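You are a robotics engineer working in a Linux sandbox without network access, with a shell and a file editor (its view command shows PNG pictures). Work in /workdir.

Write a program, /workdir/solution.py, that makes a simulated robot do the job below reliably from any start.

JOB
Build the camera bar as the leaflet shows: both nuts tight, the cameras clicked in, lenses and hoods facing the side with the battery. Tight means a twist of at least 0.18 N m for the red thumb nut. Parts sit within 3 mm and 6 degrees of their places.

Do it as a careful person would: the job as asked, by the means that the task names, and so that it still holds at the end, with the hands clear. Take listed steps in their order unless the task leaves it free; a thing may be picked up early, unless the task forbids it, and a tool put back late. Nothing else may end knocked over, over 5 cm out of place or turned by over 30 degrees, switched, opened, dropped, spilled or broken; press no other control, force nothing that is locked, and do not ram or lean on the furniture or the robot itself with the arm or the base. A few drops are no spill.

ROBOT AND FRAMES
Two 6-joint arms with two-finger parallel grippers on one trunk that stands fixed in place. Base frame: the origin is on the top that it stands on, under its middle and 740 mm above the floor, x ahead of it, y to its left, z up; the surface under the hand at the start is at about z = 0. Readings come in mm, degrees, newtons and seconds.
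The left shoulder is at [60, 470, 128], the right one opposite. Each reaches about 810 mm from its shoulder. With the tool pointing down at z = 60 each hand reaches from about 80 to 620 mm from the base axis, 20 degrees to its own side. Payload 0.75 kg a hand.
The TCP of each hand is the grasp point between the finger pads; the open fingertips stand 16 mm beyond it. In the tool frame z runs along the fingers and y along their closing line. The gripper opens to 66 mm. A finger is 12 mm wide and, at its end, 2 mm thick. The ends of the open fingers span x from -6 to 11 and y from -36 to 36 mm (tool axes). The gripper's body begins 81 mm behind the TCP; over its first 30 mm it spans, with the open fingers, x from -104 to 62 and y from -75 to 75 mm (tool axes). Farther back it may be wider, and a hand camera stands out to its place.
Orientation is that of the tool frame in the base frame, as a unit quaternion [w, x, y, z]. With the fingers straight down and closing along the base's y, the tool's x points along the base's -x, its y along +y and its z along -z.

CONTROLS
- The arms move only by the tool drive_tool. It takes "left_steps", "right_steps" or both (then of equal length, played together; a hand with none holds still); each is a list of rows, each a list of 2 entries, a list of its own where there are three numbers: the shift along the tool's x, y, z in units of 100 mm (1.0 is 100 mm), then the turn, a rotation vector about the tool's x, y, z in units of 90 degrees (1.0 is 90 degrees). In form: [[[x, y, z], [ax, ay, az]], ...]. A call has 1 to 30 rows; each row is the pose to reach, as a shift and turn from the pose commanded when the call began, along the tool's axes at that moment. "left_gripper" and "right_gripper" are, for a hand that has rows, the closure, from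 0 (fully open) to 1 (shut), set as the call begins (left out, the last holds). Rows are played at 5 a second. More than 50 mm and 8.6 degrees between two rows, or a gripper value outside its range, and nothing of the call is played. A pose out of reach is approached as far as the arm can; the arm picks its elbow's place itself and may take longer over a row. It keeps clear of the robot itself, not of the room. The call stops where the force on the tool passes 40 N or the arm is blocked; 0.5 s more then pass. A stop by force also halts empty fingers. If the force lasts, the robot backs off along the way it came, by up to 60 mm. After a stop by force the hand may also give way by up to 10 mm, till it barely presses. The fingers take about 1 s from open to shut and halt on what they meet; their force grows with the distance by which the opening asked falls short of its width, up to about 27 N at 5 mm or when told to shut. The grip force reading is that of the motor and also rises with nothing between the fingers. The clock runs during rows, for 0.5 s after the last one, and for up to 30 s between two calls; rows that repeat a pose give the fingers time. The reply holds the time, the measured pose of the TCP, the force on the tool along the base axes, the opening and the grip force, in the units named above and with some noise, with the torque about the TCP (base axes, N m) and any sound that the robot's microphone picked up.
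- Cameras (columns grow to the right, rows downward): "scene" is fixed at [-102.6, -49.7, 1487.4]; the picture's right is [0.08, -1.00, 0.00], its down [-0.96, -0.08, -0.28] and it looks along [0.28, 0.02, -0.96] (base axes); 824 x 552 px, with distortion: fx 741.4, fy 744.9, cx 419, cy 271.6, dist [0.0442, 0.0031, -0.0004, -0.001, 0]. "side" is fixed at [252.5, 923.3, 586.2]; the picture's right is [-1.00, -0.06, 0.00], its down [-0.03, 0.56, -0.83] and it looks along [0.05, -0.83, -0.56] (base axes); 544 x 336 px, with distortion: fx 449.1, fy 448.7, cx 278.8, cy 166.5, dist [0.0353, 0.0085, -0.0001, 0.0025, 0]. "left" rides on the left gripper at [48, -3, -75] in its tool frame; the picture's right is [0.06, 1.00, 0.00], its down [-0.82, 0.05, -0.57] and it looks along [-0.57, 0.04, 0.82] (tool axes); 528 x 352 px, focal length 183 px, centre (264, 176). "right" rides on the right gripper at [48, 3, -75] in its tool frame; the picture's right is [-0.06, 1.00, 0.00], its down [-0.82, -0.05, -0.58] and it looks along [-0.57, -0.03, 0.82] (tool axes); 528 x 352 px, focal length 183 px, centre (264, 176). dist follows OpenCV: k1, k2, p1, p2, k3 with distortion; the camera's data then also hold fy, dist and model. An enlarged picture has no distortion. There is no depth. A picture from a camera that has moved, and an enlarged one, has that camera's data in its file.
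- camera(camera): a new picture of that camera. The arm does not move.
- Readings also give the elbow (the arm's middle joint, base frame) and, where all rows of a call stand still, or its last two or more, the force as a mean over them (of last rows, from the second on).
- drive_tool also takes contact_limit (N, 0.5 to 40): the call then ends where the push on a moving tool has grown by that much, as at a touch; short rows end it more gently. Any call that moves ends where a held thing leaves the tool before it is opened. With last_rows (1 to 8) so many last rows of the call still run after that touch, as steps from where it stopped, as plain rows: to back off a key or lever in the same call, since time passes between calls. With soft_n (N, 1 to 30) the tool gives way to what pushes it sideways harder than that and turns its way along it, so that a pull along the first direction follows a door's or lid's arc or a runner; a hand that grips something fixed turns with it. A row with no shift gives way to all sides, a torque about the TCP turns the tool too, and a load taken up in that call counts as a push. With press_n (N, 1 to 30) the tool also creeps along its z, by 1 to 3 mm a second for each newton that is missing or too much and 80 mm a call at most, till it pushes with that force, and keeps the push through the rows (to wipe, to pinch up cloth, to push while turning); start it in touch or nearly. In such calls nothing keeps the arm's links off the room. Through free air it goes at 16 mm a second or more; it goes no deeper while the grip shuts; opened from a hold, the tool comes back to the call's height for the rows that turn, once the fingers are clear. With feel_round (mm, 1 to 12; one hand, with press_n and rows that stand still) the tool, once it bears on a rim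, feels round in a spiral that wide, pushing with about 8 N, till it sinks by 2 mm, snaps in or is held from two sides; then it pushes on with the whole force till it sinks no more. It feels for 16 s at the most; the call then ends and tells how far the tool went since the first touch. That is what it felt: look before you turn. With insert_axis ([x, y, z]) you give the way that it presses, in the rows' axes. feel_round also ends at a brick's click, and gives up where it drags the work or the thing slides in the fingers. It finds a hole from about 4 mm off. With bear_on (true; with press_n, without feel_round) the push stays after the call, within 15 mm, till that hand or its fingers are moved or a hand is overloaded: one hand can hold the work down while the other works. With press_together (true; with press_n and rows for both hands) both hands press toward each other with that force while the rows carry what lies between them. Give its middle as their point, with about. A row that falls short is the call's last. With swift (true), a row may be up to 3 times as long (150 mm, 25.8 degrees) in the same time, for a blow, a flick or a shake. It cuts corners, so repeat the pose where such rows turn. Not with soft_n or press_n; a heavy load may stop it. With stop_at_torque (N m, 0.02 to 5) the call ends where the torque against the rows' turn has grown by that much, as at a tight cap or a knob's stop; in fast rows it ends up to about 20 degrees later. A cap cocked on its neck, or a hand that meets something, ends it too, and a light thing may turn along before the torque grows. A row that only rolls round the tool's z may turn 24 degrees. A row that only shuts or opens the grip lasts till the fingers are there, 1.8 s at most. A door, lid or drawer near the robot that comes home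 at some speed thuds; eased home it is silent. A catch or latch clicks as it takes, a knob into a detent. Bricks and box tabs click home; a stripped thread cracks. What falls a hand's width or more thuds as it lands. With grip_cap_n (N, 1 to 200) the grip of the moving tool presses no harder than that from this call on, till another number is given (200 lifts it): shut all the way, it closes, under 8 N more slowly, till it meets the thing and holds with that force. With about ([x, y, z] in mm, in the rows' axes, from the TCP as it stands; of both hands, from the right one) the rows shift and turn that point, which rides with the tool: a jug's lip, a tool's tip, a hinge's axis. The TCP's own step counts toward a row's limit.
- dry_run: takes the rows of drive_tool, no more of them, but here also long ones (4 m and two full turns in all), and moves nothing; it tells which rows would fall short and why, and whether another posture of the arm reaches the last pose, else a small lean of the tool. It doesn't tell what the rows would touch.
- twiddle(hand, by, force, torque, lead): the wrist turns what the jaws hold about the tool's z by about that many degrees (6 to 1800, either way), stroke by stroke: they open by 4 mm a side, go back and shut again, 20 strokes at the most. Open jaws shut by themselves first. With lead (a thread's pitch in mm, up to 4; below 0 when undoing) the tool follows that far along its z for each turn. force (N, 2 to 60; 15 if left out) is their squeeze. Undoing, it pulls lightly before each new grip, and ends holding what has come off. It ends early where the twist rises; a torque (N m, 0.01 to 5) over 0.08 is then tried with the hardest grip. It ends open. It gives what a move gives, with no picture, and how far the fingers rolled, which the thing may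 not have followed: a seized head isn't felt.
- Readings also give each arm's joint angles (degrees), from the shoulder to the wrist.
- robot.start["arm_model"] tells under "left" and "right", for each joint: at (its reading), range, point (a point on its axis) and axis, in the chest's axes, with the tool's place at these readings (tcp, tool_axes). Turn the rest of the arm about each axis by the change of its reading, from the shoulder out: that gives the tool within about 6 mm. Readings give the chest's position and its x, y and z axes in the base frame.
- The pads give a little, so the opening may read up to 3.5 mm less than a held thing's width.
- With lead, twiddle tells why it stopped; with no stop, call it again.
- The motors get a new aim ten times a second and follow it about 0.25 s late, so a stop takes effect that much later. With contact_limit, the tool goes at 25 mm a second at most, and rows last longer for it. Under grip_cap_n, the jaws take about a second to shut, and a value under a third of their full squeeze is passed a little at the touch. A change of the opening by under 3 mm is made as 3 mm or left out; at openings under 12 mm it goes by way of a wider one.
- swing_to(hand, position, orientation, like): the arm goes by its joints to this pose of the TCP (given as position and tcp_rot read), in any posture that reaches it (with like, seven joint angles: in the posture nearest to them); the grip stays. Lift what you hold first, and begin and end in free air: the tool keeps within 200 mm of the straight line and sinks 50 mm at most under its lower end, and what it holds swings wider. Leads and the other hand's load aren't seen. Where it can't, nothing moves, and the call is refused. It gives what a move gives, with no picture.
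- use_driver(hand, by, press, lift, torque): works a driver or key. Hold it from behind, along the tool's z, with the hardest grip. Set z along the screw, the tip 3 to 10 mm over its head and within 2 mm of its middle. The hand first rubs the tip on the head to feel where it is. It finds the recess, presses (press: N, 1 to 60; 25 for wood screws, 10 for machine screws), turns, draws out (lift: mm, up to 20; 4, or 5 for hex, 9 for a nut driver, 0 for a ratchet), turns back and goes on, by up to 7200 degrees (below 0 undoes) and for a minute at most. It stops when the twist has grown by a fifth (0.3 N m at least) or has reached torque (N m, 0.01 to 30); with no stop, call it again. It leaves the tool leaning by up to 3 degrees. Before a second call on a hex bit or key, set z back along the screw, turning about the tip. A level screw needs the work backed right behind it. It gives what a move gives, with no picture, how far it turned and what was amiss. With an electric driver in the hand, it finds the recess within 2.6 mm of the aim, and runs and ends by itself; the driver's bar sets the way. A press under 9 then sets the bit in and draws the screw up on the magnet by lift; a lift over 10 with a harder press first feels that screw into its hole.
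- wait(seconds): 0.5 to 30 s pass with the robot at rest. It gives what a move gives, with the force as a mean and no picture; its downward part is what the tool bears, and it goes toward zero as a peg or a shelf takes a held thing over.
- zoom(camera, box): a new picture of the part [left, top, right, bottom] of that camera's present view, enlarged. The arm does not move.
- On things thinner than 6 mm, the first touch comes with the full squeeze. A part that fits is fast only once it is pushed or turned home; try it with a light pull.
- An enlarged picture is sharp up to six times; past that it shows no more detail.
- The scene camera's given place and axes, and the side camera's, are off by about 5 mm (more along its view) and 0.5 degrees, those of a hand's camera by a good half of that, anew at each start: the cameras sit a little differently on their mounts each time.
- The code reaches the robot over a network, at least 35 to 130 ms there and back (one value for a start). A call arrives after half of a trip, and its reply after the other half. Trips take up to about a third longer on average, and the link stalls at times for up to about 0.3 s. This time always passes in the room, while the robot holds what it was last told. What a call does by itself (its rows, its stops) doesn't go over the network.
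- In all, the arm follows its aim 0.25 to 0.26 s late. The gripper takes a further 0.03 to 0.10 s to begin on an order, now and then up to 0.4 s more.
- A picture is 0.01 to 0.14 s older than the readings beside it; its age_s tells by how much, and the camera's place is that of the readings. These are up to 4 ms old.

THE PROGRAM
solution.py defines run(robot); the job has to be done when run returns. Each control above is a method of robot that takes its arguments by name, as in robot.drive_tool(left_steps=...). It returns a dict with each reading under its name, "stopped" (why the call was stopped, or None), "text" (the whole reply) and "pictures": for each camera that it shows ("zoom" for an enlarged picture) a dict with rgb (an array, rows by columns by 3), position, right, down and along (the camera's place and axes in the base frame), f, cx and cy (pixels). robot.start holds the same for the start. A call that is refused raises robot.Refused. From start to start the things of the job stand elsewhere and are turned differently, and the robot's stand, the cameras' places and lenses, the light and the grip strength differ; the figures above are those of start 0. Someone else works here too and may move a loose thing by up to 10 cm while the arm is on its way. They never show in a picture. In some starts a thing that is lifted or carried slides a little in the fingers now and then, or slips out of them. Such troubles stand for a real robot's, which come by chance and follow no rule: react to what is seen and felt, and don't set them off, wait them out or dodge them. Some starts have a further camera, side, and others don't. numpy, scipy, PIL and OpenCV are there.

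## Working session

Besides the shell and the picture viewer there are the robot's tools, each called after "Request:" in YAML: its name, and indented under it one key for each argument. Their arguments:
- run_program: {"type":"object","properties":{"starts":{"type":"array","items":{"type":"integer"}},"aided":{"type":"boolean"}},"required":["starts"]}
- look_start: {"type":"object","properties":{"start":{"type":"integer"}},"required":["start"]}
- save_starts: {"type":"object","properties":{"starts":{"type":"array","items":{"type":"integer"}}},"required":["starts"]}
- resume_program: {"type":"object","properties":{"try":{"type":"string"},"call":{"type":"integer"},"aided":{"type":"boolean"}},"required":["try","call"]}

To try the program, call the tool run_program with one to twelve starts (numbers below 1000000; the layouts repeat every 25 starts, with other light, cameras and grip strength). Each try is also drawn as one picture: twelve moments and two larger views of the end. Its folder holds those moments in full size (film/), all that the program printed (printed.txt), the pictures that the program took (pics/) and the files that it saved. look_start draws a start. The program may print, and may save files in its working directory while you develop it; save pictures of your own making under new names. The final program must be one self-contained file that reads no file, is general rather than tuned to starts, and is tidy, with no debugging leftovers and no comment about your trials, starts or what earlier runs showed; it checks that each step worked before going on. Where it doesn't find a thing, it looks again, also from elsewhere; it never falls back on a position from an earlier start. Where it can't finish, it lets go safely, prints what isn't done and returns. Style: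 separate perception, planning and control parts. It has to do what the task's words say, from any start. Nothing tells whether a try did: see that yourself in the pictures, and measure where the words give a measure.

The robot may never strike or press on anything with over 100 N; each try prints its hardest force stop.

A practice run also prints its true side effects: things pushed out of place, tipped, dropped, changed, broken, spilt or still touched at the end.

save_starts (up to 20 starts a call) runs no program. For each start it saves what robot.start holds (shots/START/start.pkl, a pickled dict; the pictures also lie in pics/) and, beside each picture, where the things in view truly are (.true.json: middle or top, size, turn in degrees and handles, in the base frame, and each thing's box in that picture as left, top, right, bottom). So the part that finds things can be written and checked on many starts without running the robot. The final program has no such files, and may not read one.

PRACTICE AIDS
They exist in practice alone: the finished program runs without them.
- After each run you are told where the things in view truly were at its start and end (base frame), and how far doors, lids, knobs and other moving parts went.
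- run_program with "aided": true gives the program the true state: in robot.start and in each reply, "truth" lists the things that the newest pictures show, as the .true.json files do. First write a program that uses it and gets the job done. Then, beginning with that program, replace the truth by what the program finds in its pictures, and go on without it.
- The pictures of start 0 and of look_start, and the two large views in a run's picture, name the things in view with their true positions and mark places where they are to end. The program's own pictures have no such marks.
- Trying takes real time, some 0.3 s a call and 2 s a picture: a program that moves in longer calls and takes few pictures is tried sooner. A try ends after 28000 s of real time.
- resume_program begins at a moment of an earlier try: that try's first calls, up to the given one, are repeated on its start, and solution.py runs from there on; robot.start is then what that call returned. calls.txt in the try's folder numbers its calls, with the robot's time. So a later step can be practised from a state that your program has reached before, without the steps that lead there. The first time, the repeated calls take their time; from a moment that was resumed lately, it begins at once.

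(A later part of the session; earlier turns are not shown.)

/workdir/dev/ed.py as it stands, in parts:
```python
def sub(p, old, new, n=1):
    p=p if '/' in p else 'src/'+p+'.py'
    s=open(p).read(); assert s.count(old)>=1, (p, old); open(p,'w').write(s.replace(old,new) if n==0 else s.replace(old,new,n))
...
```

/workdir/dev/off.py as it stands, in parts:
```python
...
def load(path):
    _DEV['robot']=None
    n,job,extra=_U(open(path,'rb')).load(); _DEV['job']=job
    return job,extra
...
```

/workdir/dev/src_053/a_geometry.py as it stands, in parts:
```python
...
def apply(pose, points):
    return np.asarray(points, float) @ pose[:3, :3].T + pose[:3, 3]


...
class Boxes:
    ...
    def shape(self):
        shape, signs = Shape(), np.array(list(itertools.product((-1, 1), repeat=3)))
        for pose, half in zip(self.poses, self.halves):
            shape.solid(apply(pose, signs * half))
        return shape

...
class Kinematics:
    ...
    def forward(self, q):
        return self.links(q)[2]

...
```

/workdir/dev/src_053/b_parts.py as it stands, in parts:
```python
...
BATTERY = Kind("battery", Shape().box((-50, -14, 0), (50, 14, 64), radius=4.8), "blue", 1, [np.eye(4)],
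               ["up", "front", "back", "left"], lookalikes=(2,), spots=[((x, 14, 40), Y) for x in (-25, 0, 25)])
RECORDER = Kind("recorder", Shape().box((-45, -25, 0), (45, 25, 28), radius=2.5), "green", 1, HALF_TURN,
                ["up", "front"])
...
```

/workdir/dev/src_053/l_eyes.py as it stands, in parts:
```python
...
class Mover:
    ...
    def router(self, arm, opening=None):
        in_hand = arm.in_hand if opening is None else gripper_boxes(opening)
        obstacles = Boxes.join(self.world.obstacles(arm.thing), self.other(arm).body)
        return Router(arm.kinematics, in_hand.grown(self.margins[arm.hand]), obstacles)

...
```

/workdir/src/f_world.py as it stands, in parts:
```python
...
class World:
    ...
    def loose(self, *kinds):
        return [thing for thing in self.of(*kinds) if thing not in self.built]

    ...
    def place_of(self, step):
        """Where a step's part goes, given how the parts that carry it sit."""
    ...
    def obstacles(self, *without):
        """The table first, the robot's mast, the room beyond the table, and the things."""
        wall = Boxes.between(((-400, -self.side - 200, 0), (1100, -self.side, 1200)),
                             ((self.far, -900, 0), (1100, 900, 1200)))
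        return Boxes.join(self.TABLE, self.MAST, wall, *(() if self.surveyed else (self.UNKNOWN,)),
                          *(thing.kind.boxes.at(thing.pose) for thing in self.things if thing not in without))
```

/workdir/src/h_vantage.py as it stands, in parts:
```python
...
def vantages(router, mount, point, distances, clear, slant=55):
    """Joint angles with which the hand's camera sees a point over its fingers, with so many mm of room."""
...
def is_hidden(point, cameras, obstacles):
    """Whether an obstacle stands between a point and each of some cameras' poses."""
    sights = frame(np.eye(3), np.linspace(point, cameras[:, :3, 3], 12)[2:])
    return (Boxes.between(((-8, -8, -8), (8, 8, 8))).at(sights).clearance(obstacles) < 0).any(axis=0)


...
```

```bash
cd /workdir && cat dev/harness.py dev/build.sh dev/off.py dev/ed.py
```

```text
# ---- development harness ----
import io as _io, os as _os, pickle as _pickle, time as _time, json as _json, traceback as _tb
np.set_printoptions(precision=2, suppress=True, linewidth=200)
_DEV = {"calls": 0, "job": None, "t0": _time.time(), "pics": 0}
_OPT = _json.load(open('/workdir/dev/options.json'))
def _fmt(a):
    if isinstance(a, (float, np.floating)): return '%.2f' % a
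    if isinstance(a, tuple): return '(' + ' '.join(_fmt(x) for x in a) + ')'
    if isinstance(a, np.ndarray): return '[' + ' '.join('%g' % round(float(x), 2) for x in a.ravel()) + ']'
    return str(a)
class Halt(BaseException): pass
def log(*a):
    with open('log.txt', 'a') as f: print('%4d' % _DEV["calls"], *map(_fmt, a), file=f)
def note_call(control, arguments, reply):
    _DEV["calls"] += 1
    lines = [l for l in reply["text"].split('\n') if 'sound' in l.lower() or 'heard' in l.lower() or 'microphone' in l.lower()]
    if reply.get("stopped") or lines: log('    !', control, reply.get("stopped"), lines)
    with open('replies.txt', 'a') as f: print(_DEV["calls"], control, {k: v for k, v in arguments.items() if 'steps' not in k}, '\n   ', reply["text"].replace('\n', ' | '), file=f)
def note_lag(q, move, lag):
    with open('lags.txt', 'a') as f: print(*np.r_[q, move, lag].round(3), file=f)
def extra_text(reply):
    return ' | '.join(l for l in reply["text"].split('\n') if not l.startswith(('left_', 'right_', 'chest', 'left joints', 'right joints')))
def describe(t):
    if t is None: return None
    return '%s cost %.1f %s tilt %s/%d end %s w %g' % (t.hand, t.cost, 'last' if t.last else 'relay', '-' if t.start is None else int(tilt_between((t.start @ t.grasp.pose)[:3, 2], -Z)), tilt_between((t.end @ t.grasp.pose)[:3, 2], -Z), _fmt(t.end[:3, 3].round()), t.grasp.width)
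def pack(view):
    return dict(vars(view), image=view.image.round().clip(0, 255).astype(np.uint8), blockers=[(s.corners, p) for s, p in view.blockers])
def unpack(d):
    view = View.__new__(View); vars(view).update(d); view.image = d["image"].astype(np.float32); view.blockers = []
    for corners, p in d["blockers"]:
        s = Shape()
        for c in corners: s.solid(c)
        view.blockers.append((s, p))
    return view
def dump(tag, **items):
    _os.makedirs('dumps', exist_ok=True)
    things = [(t.kind.name, t.pose, t in _DEV["job"].world.built) for t in _DEV["job"].world.things]
    items = {k: [pack(v) for v in x] if k == "views" else x for k, x in items.items()}
    _pickle.dump(dict(items, things=things), open('dumps/%04d_%s.pkl' % (_DEV["calls"], tag), 'wb'))
def keep_picture(view, items, tag):
    if not _OPT.get("pictures", True): return
    if tag in _OPT.get("views", ()):
        _os.makedirs('views', exist_ok=True); d = dict(vars(view), image=view.image.round().astype(np.uint8), blockers=[(s.corners, p) for s, p in view.blockers])
        _pickle.dump((d, [(next((k.name for k in PARTS + [FOOT] if k.shape is s), None), p) for s, p in items]), open('views/%04d_%s.pkl' % (_DEV["calls"], tag), 'wb'))
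    im = (255 * (np.clip(view.image[:, :, ::-1], 0, 255) / 255.) ** 0.7).astype(np.uint8).copy()
    for k, (shape, pose) in enumerate(items):
        c = Contour(view, shape, pose, [it for j, it in enumerate(items) if j != k])
        for p, h in zip(c.pixels, c.half):
            cv2.line(im, tuple(int(x) for x in (p - 0.4 * h) * 16), tuple(int(x) for x in (p + 0.4 * h) * 16), ((0, 255, 0), (255, 0, 255))[k % 2], 1, cv2.LINE_AA, 4)
    _os.makedirs('dbg', exist_ok=True); cv2.imwrite('dbg/%04d_%s.jpg' % (_DEV["calls"], tag), im)
class _P(_pickle.Pickler):
    def persistent_id(self, o):
        if o is _DEV.get("robot"): return "robot"
        return self.names.get(id(o))
class _U(_pickle.Unpickler):
    def persistent_load(self, n): return _DEV["robot"] if n == "robot" else globals()[n]
def checkpoint(tag, extra=None):
    job = _DEV["job"]; log('== checkpoint', tag, 'sim %.0f s, real %.0f s, cpu %.0f s' % (job.link.reading["time"], _time.time() - _DEV["t0"], _time.process_time()))
    job.scout.calibration.sightings = []
    _os.makedirs('state', exist_ok=True)
    with open('state/%d.pkl' % _DEV["calls"], 'wb') as f:
        p = _P(f); p.names = {id(v): k for k, v in globals().items() if isinstance(v, (type, Kind)) and (isinstance(v, Kind) or v.__module__ == __name__)}
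        keep = vars(job).pop("look_round", None); p.dump((_DEV["calls"], job, extra))
        if keep: job.look_round = keep
    if tag == _OPT.get("stop"): raise Halt()
def dev_begin(job):
    _DEV["robot"] = job.link.robot
    if job.link.reading.get("time", 1) > 0.5 or "left_position" not in job.link.reading: raise SystemExit
    _DEV["job"] = job
    return job
_run = run
def run(robot):
    _DEV["robot"] = robot
    if robot.start.get("time", 1) < 0.5:
        if _OPT.get("fresh"):
            job = dev_begin(Job(robot)); job.persist(job.look_round); checkpoint("surveyed")
            exec(open(_OPT["fresh"]).read(), globals()); script(job, None); return
        with contextlib.suppress(Halt): _run(robot)
        return
    _DEV["calls"], job, extra = _U(open(_OPT["resume"], 'rb')).load(); _DEV["job"] = job
    for old, new in zip(job.world.steps, leaflet_steps()):
        for k, v in vars(new).items():
            if k not in ("thing", "carriers", "fast") and (k not in vars(old) or k in ("place", "depth", "entry", "snug", "lean", "proud", "gate")): setattr(old, k, v)
    for s in job.world.steps:
        if "fast" not in vars(s): s.fast = s.thing is not None
        vars(s).setdefault("turns", 0.0)
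    for o, k, v in ((job.world, "doubted", []), (job.world, "shunned", []), (job.link, "clicks", 0), (job.handler, "intent", None), (job.handler, "fumbles", 0), (job.world, "far", 720.0), (job.mover, "trails", dict.fromkeys(HANDS, ()))): vars(o).setdefault(k, v)
    job.look_round = lambda: None
    if not isinstance(vars(job.world).get("missed"), dict): job.world.missed = {}
    for t in job.world.things: vars(t).setdefault('vetted', True); vars(t).setdefault('familiar', True)
    for t in job.world.things: t.pose = frame(Rotation.from_matrix(t.pose[:3, :3]).as_matrix(), t.pose[:3, 3])
    for arm in job.arms.values(): arm.synced = False
    try:
        if _OPT.get("script"): exec(open(_OPT["script"]).read(), globals()); script(job, extra)
        else: job.build()
    except Halt: pass
    except (Failure, Mishap) as trouble: job.give_up(trouble)

if _OPT.get("skip_nudge"):
    _lay_flat, _skipped = Fitter.lay_flat, set()
    def _lay(self, arm, kind, held):
        if kind in (RECORDER, BATTERY) and kind not in _skipped:
            _skipped.add(kind); log("SABOTAGE", kind.name)
            if kind is BATTERY: arm.grip(58.0)
        else: _lay_flat(self, arm, kind, held)
    Fitter.lay_flat = _lay


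if _OPT.get("drop_at_place"):
    _enter, _dropped, _rnd = Fitter.enter, set(), np.random.default_rng(_OPT["drop_at_place"])
    def _e(self, arm, step):
        if step.kind not in _dropped and step.kind.name in _OPT.get("kinds", [step.kind.name]):
            _dropped.add(step.kind)
            tool = self.line_up(arm, step); point = apply(inverse(arm.grasp.pose), (0, 0, 0))
            self.handler.move(arm, shift(z=step.depth + 5) @ tool, pace=7)
            arm.settle(shift(z=step.depth + 4.5) @ tool, point)
            arm.grip(arm.grasp.opening)
            self.handler.move(arm, arm.pose @ shift(z=-22), pace=7)
            log("SABOTAGE", step.kind.name)
            arm.grasp.pose = arm.grasp.pose @ shift(z=-22)
            raise Mishap("sabotage")
        return _enter(self, arm, step)
    Fitter.enter = _e
#!/bin/bash
# build.sh [json options] : development build ; build.sh final : without the DEV lines
cd /workdir
if [ "$1" = final ]; then cat src/*.py | grep -v '# DEV$' > solution.py
else echo "${1:-{\}}" > dev/options.json; cat src/*.py dev/harness.py > solution.py; fi
python3 -m py_compile solution.py && wc -l solution.py
"""offline helpers: exec(open('/workdir/dev/off.py').read())"""
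import glob, json, pickle, sys, os, types
os.environ['OMP_NUM_THREADS']='1'
for _f in sorted(glob.glob('/workdir/src/*.py'))+['/workdir/dev/harness.py']: exec(compile(open(_f).read(),_f,'exec'),globals())
def log(*a):
    if VERBOSE: print(*map(_fmt,a))
VERBOSE=True
def keep_picture(*a): pass
def load(path):
    _DEV['robot']=None
    n,job,extra=_U(open(path,'rb')).load(); _DEV['job']=job
    return job,extra
def pic(path):
    d=json.load(open(path[:-4]+'.json')); d['rgb']=cv2.imread(path)[:,:,::-1].copy(); return d
def draw(view,items,scale=2,gamma=0.6):
    im=cv2.resize((255*(view.image[:,:,::-1]/255.)**gamma).astype(np.uint8),None,fx=scale,fy=scale,interpolation=cv2.INTER_CUBIC)
    for k,(shape,pose) in enumerate(items):
        c=Contour(view,shape,pose,[it for j,it in enumerate(items) if j!=k])
        for p,h in zip(c.pixels,c.half):
            a=((p-h*0.5+0.5)*scale-0.5)*16; b=((p+h*0.5+0.5)*scale-0.5)*16
            cv2.line(im,tuple(int(x) for x in a),tuple(int(x) for x in b),((0,255,0),(255,0,255))[k%2],1,cv2.LINE_AA,4)
    return im
def sub(p, old, new, n=1):
    p=p if '/' in p else 'src/'+p+'.py'
    s=open(p).read(); assert s.count(old)>=1, (p, old); open(p,'w').write(s.replace(old,new) if n==0 else s.replace(old,new,n))
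def between(p, a, b, new):
    p=p if '/' in p else 'src/'+p+'.py'
    s=open(p).read(); i=s.index(a); j=s.index(b,i) if b else len(s); open(p,'w').write(s[:i]+new+s[j:])
```

```bash
cd /workdir && sed -n 1,200p src/a_geometry.py && cat src/l_eyes.py
```

```text
"""Builds the camera bar with two arms.

Lengths are in mm, angles in degrees unless a name says otherwise, poses are 4 x 4 matrices.
The file has five parts: geometry, perception, planning, control and the job itself.
"""
import contextlib
import copy
import itertools

import cv2
import numpy as np
from scipy.sparse.csgraph import dijkstra
from scipy.spatial import ConvexHull
from scipy.spatial.transform import Rotation

HANDS = ("left", "right")
X, Y, Z = np.eye(3)


class Failure(Exception):
    """A step that cannot be done."""


class Mishap(Exception):
    """Something that did not go as planned, and that a fresh look and another try may mend."""


# ======================================================================================
# GEOMETRY: poses
# ======================================================================================

def unit(v):
    v = np.asarray(v, float)
    return v / np.maximum(np.linalg.norm(v, axis=-1, keepdims=True), 1e-12)


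def shift(x=0.0, y=0.0, z=0.0):
    pose = np.eye(4)
    pose[:3, 3] = x, y, z
    return pose


def turn(axis, degrees):
    """A turn about the x (0), y (1) or z (2) axis."""
    c, s = np.cos(np.radians(degrees)), np.sin(np.radians(degrees))
    i, j = (axis + 1) % 3, (axis + 2) % 3
    pose = np.eye(4)
    pose[i, i], pose[i, j], pose[j, i], pose[j, j] = c, -s, s, c
    return pose


def frame(rotation, position):
    pose = np.zeros(np.shape(rotation)[:-2] + (4, 4))
    pose[..., :3, :3], pose[..., :3, 3], pose[..., 3, 3] = rotation, position, 1.0
    return pose


def inverse(pose):
    back = np.swapaxes(pose[..., :3, :3], -1, -2)
    return frame(back, -(back @ pose[..., :3, 3:])[..., 0])


def apply(pose, points):
    return np.asarray(points, float) @ pose[:3, :3].T + pose[:3, 3]


def rotation_vector(matrix):
    return np.degrees(Rotation.from_matrix(matrix[:3, :3]).as_rotvec())


def nudged(pose, twist):
    """The pose shifted by twist[:3] and turned about its origin by twist[3:], in its parent's axes."""
    spin = cv2.Rodrigues(np.radians(np.asarray(twist[3:], float)))[0]
    return frame(spin @ pose[:3, :3], pose[:3, 3] + twist[:3])


def twist_between(a, b):
    """The twist for which nudged(a, twist) is b."""
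    return np.r_[b[:3, 3] - a[:3, 3], rotation_vector(b[:3, :3] @ a[:3, :3].T)]


def gap_between(a, b):
    """Distance and angle between two poses."""
    twist = twist_between(a, b)
    return np.linalg.norm(twist[:3]), np.linalg.norm(twist[3:])


def is_near(a, b, distance, angle):
    """Whether two poses are less than a distance and an angle apart."""
    return bool(np.less(gap_between(a, b), (distance, angle)).all())


def doubt_of(*spreads):
    """The covariance of a twist with these spreads along and about the base's axes."""
    return np.diag(np.square(spreads, dtype=float))


def doubt_in(pose, *spreads):
    """The covariance of a twist with these spreads along and about the pose's own axes."""
    axes = np.kron(np.eye(2), pose[:3, :3])
    return axes @ doubt_of(*spreads) @ axes.T


def yaw_of(pose):
    return np.degrees(np.arctan2(pose[1, 0], pose[0, 0]))


def tilt_between(a, b):
    """The angle between two directions."""
    return np.degrees(np.arccos(np.clip(unit(a) @ unit(b), -1.0, 1.0)))


# ======================================================================================
# GEOMETRY: shapes
# ======================================================================================

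class Shape:
    """A rigid thing: convex solids, which hide and obstruct, and the edges that a picture shows.

    An edge runs from a to b between the faces with the outward normals n1 and n2. A rounded edge
    is given by the axis of its rounding and the radius; one without normals is a rod.
    """

    def __init__(self):
        self.solids, self.corners, self._edges, self._table = [], [], [], None

    def solid(self, points):
        points = np.asarray(points, float)
        planes = ConvexHull(points).equations
        self.solids.append(planes[np.unique(planes.round(4), axis=0, return_index=True)[1]])
        self.corners.append(points)
        return self

    def edge(self, a, b, n1, n2, radius=0.0, weight=1.0):
        self._edges.append(np.r_[a, b, n1, n2, radius, weight])
        return self

    def block(self, low, high):
        return self.solid(list(itertools.product(*zip(low, high))))

    def outline(self, low, high, radius=0.0, corner=0.0, inward=False, top=1.0, sides=1.0, bottom=0.5):
        """The edges of a box, or of a box-shaped hole; corner is the radius of its upright edges."""
        low, high = np.array(low, float), np.array(high, float)
        sign = -1.0 if inward else 1.0
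        corner = max(corner, radius)
        for axis in range(3):
            i, j = [k for k in range(3) if k != axis]
            for si, sj in itertools.product((-1, 1), repeat=2):
                weight = sides if axis == 2 else top if sj > 0 else bottom
                if not weight:
                    continue
                rounding = corner if axis == 2 else radius
                a, b = low.copy(), high.copy()
                a[axis] += radius if axis == 2 else corner
                b[axis] -= radius if axis == 2 else corner
                a[i] = b[i] = (high[i] if si > 0 else low[i]) - sign * si * rounding
                a[j] = b[j] = (high[j] if sj > 0 else low[j]) - (sign if axis == 2 else 1) * sj * rounding
                n2 = np.eye(3)[j] * (sign * sj if axis == 2 else 1 if inward else sj)
                self.edge(a, b, np.eye(3)[i] * sign * si, n2, rounding, weight)
        return self

    def box(self, low, high, radius=0.0, corner=0.0, **weights):
        inset = 0.3 * np.array([max(corner, radius), max(corner, radius), radius])
        self.block(np.add(low, inset), np.subtract(high, inset))
        return self.outline(low, high, radius, corner, **weights)

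    def fence(self, middle, inner, outer, z0, z1, radius=0.0, corner=0.0, bottom=0.5):
        """Four walls round an opening; inner and outer are their half sizes."""
        (x, y), (a, b), (c, d) = middle, inner, outer
        c0, d0 = c - 0.3 * corner, d - 0.3 * corner
        for s in (-1, 1):
            self.block((x + s * a, y - d0, z0), (x + s * c0, y + d0, z1))
            self.block((x - c0, y + s * b, z0), (x + c0, y + s * d0, z1))
        self.outline((x - c, y - d, z0), (x + c, y + d, z1), radius, corner, bottom=bottom)
        return self.outline((x - a, y - b, z0), (x + a, y + b, z1), inward=True, sides=0, bottom=0.5)

    def ring(self, middle, radius, normal=Z, inward=False, weight=1.0, count=12):
        normal = np.asarray(normal, float)
        u = unit(np.cross(normal, X if abs(normal[0]) < 0.9 else Y))
        v = np.cross(normal, u)
        half = radius * np.pi / count * 0.8
        for angle in np.arange(count) * 2 * np.pi / count:
            out = np.cos(angle) * u + np.sin(angle) * v
            along, point = np.cross(normal, out) * half, middle + radius * out
            self.edge(point - along, point + along, -out if inward else out, normal, 0.0, weight)
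        return self

    def rod(self, x, y, radius, z0, z1, weight=1.0):
        angles = np.arange(8) * np.pi / 4
        self.solid([(x + 0.97 * radius * np.cos(a), y + 0.97 * radius * np.sin(a), z)
                    for a in angles for z in (z0, z1)])
        return self.edge((x, y, z0), (x, y, z1), (0, 0, 0), (0, 0, 0), radius, weight)

    def add(self, other, pose):
        """Takes in another shape at a pose."""
        self.solids += [planes @ inverse(pose) for planes in other.solids]
        self.corners += [apply(pose, points) for points in other.corners]
        for row in other.edges:
            self.edge(*apply(pose, row[:6].reshape(2, 3)), *row[6:12].reshape(2, 3) @ pose[:3, :3].T, *row[12:])
        return self


# ======================================================================================
# CONTROL: the cameras, and the arms' ways through the room
# ======================================================================================

class Eyes:
    """Takes pictures, and notes on each where its camera truly is and which of the robot's parts it shows."""

    MAST_FOOT = Boxes.between(((-50, -50, 0), (50, 50, 30))).shape()

    def __init__(self, link, calibration, arms):
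        self.link, self.calibration, self.arms = link, calibration, arms
        self.lenses = {camera: View(link.reading["pictures"][camera]) for camera in HANDS + ("scene",)}

    def _noted(self, view, camera):
        view.camera = camera
        if camera in HANDS:
            arm = self.arms[camera]
            view.joints = arm.nominal.solve(view.read @ inverse(arm.mount))
            view.tool = arm.kinematics.forward(view.joints + self.calibration.offsets(camera))
            view.blockers = [(finger_shape(arm.opening), view.tool)]
        else:
            bodies = [boxes for arm in self.arms.values() for boxes in
                      (arm.kinematics.body(arm.joints, gripper_boxes(arm.opening)), arm.kinematics.base())]
            view.blockers = [(Boxes.join(*bodies).shape(), np.eye(4)), (self.MAST_FOOT, np.eye(4))]
        view.pose = self.calibration.camera(view)
        return view

    def outlook(self, camera):
        """A camera's present view, without a new picture."""
        view = copy.copy(self.lenses[camera])
        if camera in HANDS:
            view.read = self.arms[camera].read_pose @ self.arms[camera].mount
        return self._noted(view, camera)

    def wide(self, camera):
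        return self._noted(View(self.link.call("camera", camera=camera)["pictures"][camera]), camera)

    def _zoom(self, camera, corner, size):
        box = [int(round(edge)) for edge in (*corner, *corner + size)]
        return self.link.call("zoom", camera=camera, box=box)["pictures"]["zoom"]

    def close(self, camera, points, margin=12.0):
        """An enlarged view of some points and so many mm round them; finer than the shapes are known is of no use."""
        view = self.outlook(camera)
        pixels, depth = view.project(np.atleast_2d(points))
        pixels, per_mm = np.clip(pixels, 0, view.size), view.focal[0] / max(np.median(depth), 30.0)
        low, high = pixels.min(axis=0) - margin * per_mm, pixels.max(axis=0) + margin * per_mm
        size = view.size * min(max(((high - low) / view.size).max(), 0.2 * per_mm, 1 / 6), 0.9)
        corner = np.clip((low + high - size) / 2, 0, view.size - size)
        return self._noted(View(self._zoom(camera, corner, size)), camera)

    def table(self):
        """The scene camera's view of the whole table, joined from enlarged pictures."""
        view = self.outlook("scene")
        pixels, depth = view.project(table_grid(20).reshape(-1, 3))
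        pixels = pixels[view.inside(pixels)]
        zoom = np.clip(np.median(depth) / view.focal[0] / 0.7, 1.5, 4)
        size, low, high = view.size / zoom, pixels.min(axis=0), pixels.max(axis=0)
        counts = np.ceil((high - low - size) / (size - 100 / zoom)).astype(int) + 1
        corners = itertools.product(*map(np.linspace, low, np.maximum(high - size, low), counts))
        tiles = [self._zoom("scene", np.array(corner), size) for corner in corners
                 if (np.abs(pixels - corner - size / 2) < 0.45 * size).all(axis=1).any()]
        return self._noted(View(joined(tiles)), "scene")


class Mover:
    """Takes an arm through free air, with the other one drawn up out of its way."""

    PARKED = {"left": np.array([-8.0, -5, 35, 0, 30, 0]), "right": np.array([8.0, -5, 35, 0, 30, 0])}

    def __init__(self, world, arms):
        self.world, self.arms = world, arms
        self.margins, self.trails = dict.fromkeys(HANDS, 25.0), dict.fromkeys(HANDS, ())

    def other(self, arm):
        return self.arms[HANDS[1 - HANDS.index(arm.hand)]]

    def nearest_first(self, point):
        return sorted(self.arms.values(), key=lambda arm: np.linalg.norm(arm.pose[:3, 3] - point))

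    def parked_bodies(self):
        """For each hand, the room that the other arm takes while it is parked."""
        others = {hand: self.other(arm) for hand, arm in self.arms.items()}
        return {hand: Boxes.join(arm.kinematics.body(self.PARKED[arm.hand], gripper_boxes(arm.OPEN)),
                                 arm.kinematics.base()) for hand, arm in others.items()}

    def router(self, arm, opening=None):
        in_hand = arm.in_hand if opening is None else gripper_boxes(opening)
        obstacles = Boxes.join(self.world.obstacles(arm.thing), self.other(arm).body)
        return Router(arm.kinematics, in_hand.grown(self.margins[arm.hand]), obstacles)

    def travel(self, arm, joints, opening=None):
        """Goes to the joint angles; False if no way is found."""
        arm.synced = False
        arm.unstretch()
        way = self.router(arm, opening).route(arm.joints, joints, self.trails[arm.hand])
        log("  travel", arm.hand, joints.round(), None if way is None else len(way))  # DEV
        if way is None:
            return False
        self.trails[arm.hand] = (*self.trails[arm.hand], *way[:-1])[-12:]
        arm.sync()
        stopped = arm.follow(way[1:], opening=opening)
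        if arm.thing:
            arm.thing.pose = arm.pose @ inverse(arm.grasp.pose)
        if stopped:
            raise Mishap(f"the {arm.hand} arm was stopped on its way ({stopped})")
        if np.abs(arm.joints - joints).max() > 8:
            raise Mishap(f"the {arm.hand} arm has not arrived")
        return True

    def park(self, arm):
        if np.abs(arm.joints - self.PARKED[arm.hand]).max() > 9 and not self.travel(arm, self.PARKED[arm.hand]):
            raise Mishap(f"the {arm.hand} arm finds no way out")

    def go(self, arm, joints, opening=None):
        self.park(self.other(arm))
        return self.travel(arm, joints, opening)

    def go_near(self, arm, choices, costs=0.0):
        """Goes to the nearest of some rows of joint angles that can be reached; tells its index, or None."""
        for index in np.argsort(Router.stride(choices, arm.joints) + costs)[:5]:
            if self.go(arm, choices[index]):
                return index
        return None
```

```bash
cd /workdir && export OMP_NUM_THREADS=1 && python3 - <<'E'
exec(open('dev/ed.py').read())
sub('a_geometry', "pose = np.zeros(np.shape(rotation)[:-2] + (4, 4))", "pose = np.zeros(np.broadcast_shapes(np.shape(rotation)[:-2], np.shape(position)[:-1]) + (4, 4))")
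E
sed -n 200,400p src/a_geometry.py; ls runs/051_start107/state | head -30; python3 -c "import numpy; print(numpy.__version__)"
```

```text
        return self

    @property
    def edges(self):
        if self._table is None:
            self._table = np.array(self._edges).reshape(-1, 14)
        return self._table

    @property
    def points(self):
        return np.vstack(self.corners)

    def hides(self, eye, points):
        """Which of the points cannot be seen from the eye; both are in the shape's frame."""
        hidden = np.zeros(len(points), bool)
        rays = points - eye
        for planes in self.solids:
            start = planes[:, :3] @ eye + planes[:, 3]
            slope = rays @ planes[:, :3].T
            slope[np.abs(slope) < 1e-9] = 1e-9
            reach = -start / slope
            enter = np.where(slope < 0, reach, 0.0).max(axis=1)
            leave = np.where(slope > 0, reach, 1.0).min(axis=1)
            hidden |= np.maximum(enter, 0.0) < np.minimum(leave, 1.0)
        return hidden


class Boxes:
    """Oriented boxes that stand for a body in tests for collisions; the poses may have leading axes."""

    def __init__(self, poses, halves):
        self.poses, self.halves = poses, halves

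    @classmethod
    def between(cls, *spans, margin=0.0):
        """Boxes from (low corner, high corner) pairs, grown by the margin."""
        spans = np.array(spans, float)
        return cls(np.array([shift(*middle) for middle in spans.mean(axis=1)]),
                   np.abs(spans[:, 1] - spans[:, 0]) / 2 + margin)

    @classmethod
    def join(cls, *groups):
        return cls(np.concatenate([g.poses for g in groups], axis=-3), np.concatenate([g.halves for g in groups]))

    def at(self, pose):
        return Boxes(pose[..., None, :, :] @ self.poses, self.halves)

    def __getitem__(self, which):
        return Boxes(self.poses[which], self.halves[which])

    def grown(self, margin):
        return Boxes(self.poses, self.halves + margin)

    def above(self, z):
        """Those of the boxes that reach higher than z."""
        return self[self.poses[:, 2, 3] + (np.abs(self.poses[:, 2, :3]) * self.halves).sum(axis=1) > z]

    def shape(self):
        shape, signs = Shape(), np.array(list(itertools.product((-1, 1), repeat=3)))
        for pose, half in zip(self.poses, self.halves):
            shape.solid(apply(pose, signs * half))
        return shape

    def clearance(self, fixed, enough=30.0):
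        """For each placing of these boxes, a lower bound of their distance from the fixed ones, up to enough."""
        poses = self.poses.reshape((-1,) + self.poses.shape[-3:])
        result = np.full(len(poses), enough)
        reach = np.einsum("nkij,kj->nki", np.abs(poses[..., :3, :3]), self.halves) + enough
        low, high = poses[..., :3, 3] - reach, poses[..., :3, 3] + reach
        for pose, half in zip(fixed.poses, fixed.halves):
            extent = np.abs(pose[:3, :3]) @ half
            n, k = np.nonzero(((low < pose[:3, 3] + extent) & (high > pose[:3, 3] - extent)).all(axis=-1))
            if len(n):
                np.minimum.at(result, n, self._apart(inverse(pose) @ poses[n, k], half, self.halves[k]))
        return result.reshape(self.poses.shape[:-3])

    @staticmethod
    def _apart(poses, a, b):
        """The widest gap along any separating axis between an unturned box a and boxes b at the poses."""
        r, t = poses[:, :3, :3], poses[:, :3, 3]
        size = np.abs(r)
        faces = np.maximum(np.abs(t) - a - np.einsum("nij,nj->ni", size, b),
                           np.abs(np.einsum("nij,ni->nj", r, t)) - b - a @ size)
        i, j = [1, 2, 0], [2, 0, 1]
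        edges = (np.abs(t[:, j, None] * r[:, i] - t[:, i, None] * r[:, j])
                 - a[i, None] * size[:, j] - a[j, None] * size[:, i]
                 - b[:, None, i] * size[:, :, j] - b[:, None, j] * size[:, :, i])
        edges = np.where(size < 0.999, edges / np.sqrt(np.maximum(1 - r ** 2, 1e-6)), -np.inf)
        return np.maximum(faces.max(axis=1), edges.max(axis=(1, 2)))


# ======================================================================================
# GEOMETRY: the arms
# ======================================================================================

class Kinematics:
    """One arm: waist, shoulder, elbow, forearm roll, wrist pitch and tool roll."""

    UPPER_ARM, FOREARM, HAND = np.array([59.55, 0.0, 300.0]), 300.0, 199.7
    LINK_TO_TOOL = np.array([[0.0, 0.0, 1.0], [0.0, 1.0, 0.0], [-1.0, 0.0, 0.0]])
    LOW = np.array([-150.0, -60.0, 22.0, -110.0, 8.0, -166.0])
    HIGH = np.array([150.0, 66.0, 160.0, 110.0, 119.0, 166.0])
    UPPER_BOXES = Boxes.between(((-35, -58, 70), (35, 58, 260)), ((-35, -58, 260), (90, 58, 335)))
    FORE_BOXES = Boxes.between(((-35, -58, -35), (110, 58, 35)), ((110, -42, -42), (335, 42, 42)))
    BASE_BOXES = Boxes.join(*(Boxes.between(((-104, -43, 0), (104, 43, 24)), ((-66, -28, 0), (66, 28, 165)))
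                              .at(turn(2, angle)) for angle in (0, 45, 90, 135)))

    def __init__(self, hand, start):
        model = start["arm_model"][hand]
        self.hand = hand
        self.shoulder = shift(*np.array(start["chest position"]).round() + model["point"][1])
        sense = np.sign(model["axis"][0][2])
        self.senses = np.array([sense, 1, 1, sense, 1, sense])

    def joints(self, reading):
        """The joint angles that agree best with the rounded readings of the joints and of the tool's pose."""
        rounded = np.array(reading[self.hand + "_joint angles"])[[0, 1, 3, 4, 5, 6]] * self.senses
        spin = Rotation.from_quat(np.roll(reading[self.hand + "_tcp_rot"], -1)).as_matrix()
        miss = twist_between(self.forward(rounded), frame(spin, reading[self.hand + "_position"]))
        jacobian, noise = self.jacobian(rounded), np.diag([0.09] * 3 + [0.04] * 3) / 0.03
        return rounded + jacobian.T @ np.linalg.solve(jacobian @ jacobian.T + noise ** 2, miss)

    def jacobian(self, q, point=(0, 0, 0)):
        """The twist at a point of the tool for a degree of each joint."""
        here, *moved = self.forward(q + 0.01 * np.eye(7, 6, -1)) @ shift(*point)
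        return np.array([twist_between(here, pose) for pose in moved]).T / 0.01

    @staticmethod
    def _spin(axis, degrees):
        c, s = np.cos(np.radians(degrees)), np.sin(np.radians(degrees))
        i, j = (axis + 1) % 3, (axis + 2) % 3
        matrix = np.zeros(np.shape(degrees) + (3, 3))
        matrix[..., axis, axis] = 1
        matrix[..., i, i], matrix[..., i, j], matrix[..., j, i], matrix[..., j, j] = c, -s, s, c
        return matrix

    def links(self, q):
        """The poses of the upper arm, the forearm and the tool, for any array of joint angles."""
        q = np.asarray(q, float)
        upper = self.shoulder[:3, :3] @ self._spin(2, q[..., 0]) @ self._spin(1, q[..., 1])
        fore = upper @ self._spin(1, q[..., 2] - 90)
        tool = fore @ self._spin(0, q[..., 3]) @ self._spin(1, q[..., 4]) @ self._spin(0, q[..., 5]) @ self.LINK_TO_TOOL
        elbow = self.shoulder[:3, 3] + upper @ self.UPPER_ARM
        tcp = elbow + fore[..., 0] * self.FOREARM + tool[..., 2] * self.HAND
        return frame(upper, self.shoulder[:3, 3]), frame(fore, elbow), frame(tool, tcp)

    def forward(self, q):
        return self.links(q)[2]

    def body(self, q, in_hand):
        """The boxes of the arm, with those that ride on the tool."""
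        upper, fore, tool = self.links(q)
        return Boxes.join(self.UPPER_BOXES.at(upper), self.FORE_BOXES.at(fore), in_hand.at(tool))

    def base(self):
        return self.BASE_BOXES.at(shift(*self.shoulder[:2, 3]))

    def solve(self, tool):
        """The joint angles for any array of tool poses; a pose beyond reach gives a stretched elbow."""
        tool = inverse(self.shoulder) @ tool
        wrist = tool[..., :3, 3] - tool[..., :3, 2] * self.HAND
        upper, fore = np.linalg.norm(self.UPPER_ARM), self.FOREARM
        crook = np.degrees(np.arctan2(self.UPPER_ARM[0], self.UPPER_ARM[2]))
        span = np.clip(np.linalg.norm(wrist, axis=-1), 20.0, upper + fore - 1e-6)
        rise = np.degrees(np.arctan2(wrist[..., 2], np.hypot(wrist[..., 0], wrist[..., 1])))
        waist = np.degrees(np.arctan2(wrist[..., 1], wrist[..., 0]))
        shoulder = 90 - rise - crook - np.degrees(np.arccos((upper ** 2 + span ** 2 - fore ** 2) / (2 * upper * span)))
        elbow = 180 + crook - np.degrees(np.arccos((upper ** 2 + fore ** 2 - span ** 2) / (2 * upper * fore)))
        forearm = self._spin(2, waist) @ self._spin(1, shoulder + elbow - 90)
        m = np.swapaxes(forearm, -1, -2) @ tool[..., :3, :3] @ self.LINK_TO_TOOL.T
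        hand = np.degrees([np.arctan2(m[..., 1, 0], -m[..., 2, 0]), np.arccos(np.clip(m[..., 0, 0], -1, 1)),
                           np.arctan2(m[..., 0, 1], m[..., 0, 2])])
        return np.stack([waist, shoulder, elbow, *hand], axis=-1)

    def room(self, q):
        """How many degrees are left to a joint's limit, or till the wrist is over the waist; not below zero in use."""
        upper, fore = np.radians(q[..., 1]), np.radians(q[..., 1] + q[..., 2])
        out = self.UPPER_ARM[0] * np.cos(upper) + self.UPPER_ARM[2] * np.sin(upper) + self.FOREARM * np.sin(fore)
        return np.minimum(np.minimum(q - self.LOW, self.HIGH - q).min(axis=-1), (out - 70) / 4)

112.pkl
176.pkl
195.pkl
210.pkl
227.pkl
260.pkl
289.pkl
315.pkl
353.pkl
380.pkl
419.pkl
463.pkl
500.pkl
2.3.5
```

```bash
cd /workdir && export OMP_NUM_THREADS=1 && grep checkpoint runs/051_start102/log.txt | tail -12 && cat > dev/t41.py <<'E'
exec(open('/workdir/dev/off.py').read())
import time
st=sorted(glob.glob('/workdir/runs/051_start102/state/*.pkl'), key=lambda p:int(os.path.basename(p)[:-4]))
job,extra=load(st[-2])
w=job.world
print([ (s.kind.name, s.fast) for s in w.steps])
for s in w.steps:
    if s.kind in (RECORDER,BATTERY):
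        thing=s.thing or w.loose(s.kind)[0]
        p=apply(w.place_of(s), s.kind.middle)
        for arm in job.arms.values():
            t=time.time()
            ch=vantages(job.mover.router(arm), arm.mount, p, (170,250), 15, 45)
            h=is_hidden(p, arm.kinematics.forward(ch)@arm.mount, w.obstacles(thing))
            print(s.kind.name, arm.hand, len(ch), h.sum(), time.time()-t)
            print(is_hidden(p, arm.kinematics.forward(ch[:0])@arm.mount, w.obstacles(thing)))
E
python3 dev/t41.py
```

```text
 876 == checkpoint over camera sim 1691 s, real 2000 s, cpu 260 s
 891 == checkpoint hood sim 1716 s, real 2044 s, cpu 262 s
 933 == checkpoint over hood sim 1787 s, real 2111 s, cpu 265 s
 951 == checkpoint hood sim 1806 s, real 2141 s, cpu 269 s
 968 == checkpoint over hood sim 1840 s, real 2170 s, cpu 270 s
 982 == checkpoint hood sim 1857 s, real 2197 s, cpu 273 s
 998 == checkpoint over hood sim 1881 s, real 2219 s, cpu 274 s
1016 == checkpoint recorder sim 1903 s, real 2249 s, cpu 276 s
1074 == checkpoint recorder sim 1989 s, real 2333 s, cpu 287 s
1089 == checkpoint over recorder sim 2022 s, real 2363 s, cpu 292 s
1110 == checkpoint battery sim 2048 s, real 2408 s, cpu 297 s
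1133 == checkpoint over battery sim 2098 s, real 2454 s, cpu 301 s
[('upright', True), ('upright', True), ('rail', True), ('nut', True), ('nut', True), ('cradle', True), ('cradle', True), ('cradle', True), ('camera', True), ('camera', True), ('camera', True), ('hood', True), ('hood', True), ('hood', True), ('recorder', True), ('battery', False)]
recorder left 0 0 0.05115962028503418
[]
recorder right 314 1 0.09665250778198242
[]
battery left 128 0 0.07513904571533203
[]
battery right 196 0 0.054917097091674805
[]
```

```bash
cd /workdir && sed -n '/def unload/,/draw_back(arm, 56)/p' src/n_skills.py >/dev/null; dev/build.sh '{"drop_at_place": 1, "kinds": ["recorder","battery"], "pictures": true}' && awk 'length>120 && !/# DEV$/ {print FILENAME": "FNR}' src/*.py; df -h /workdir | tail -1
```

```text
3284 solution.py
/dev/vda        252G   31G   51G  38% /
```

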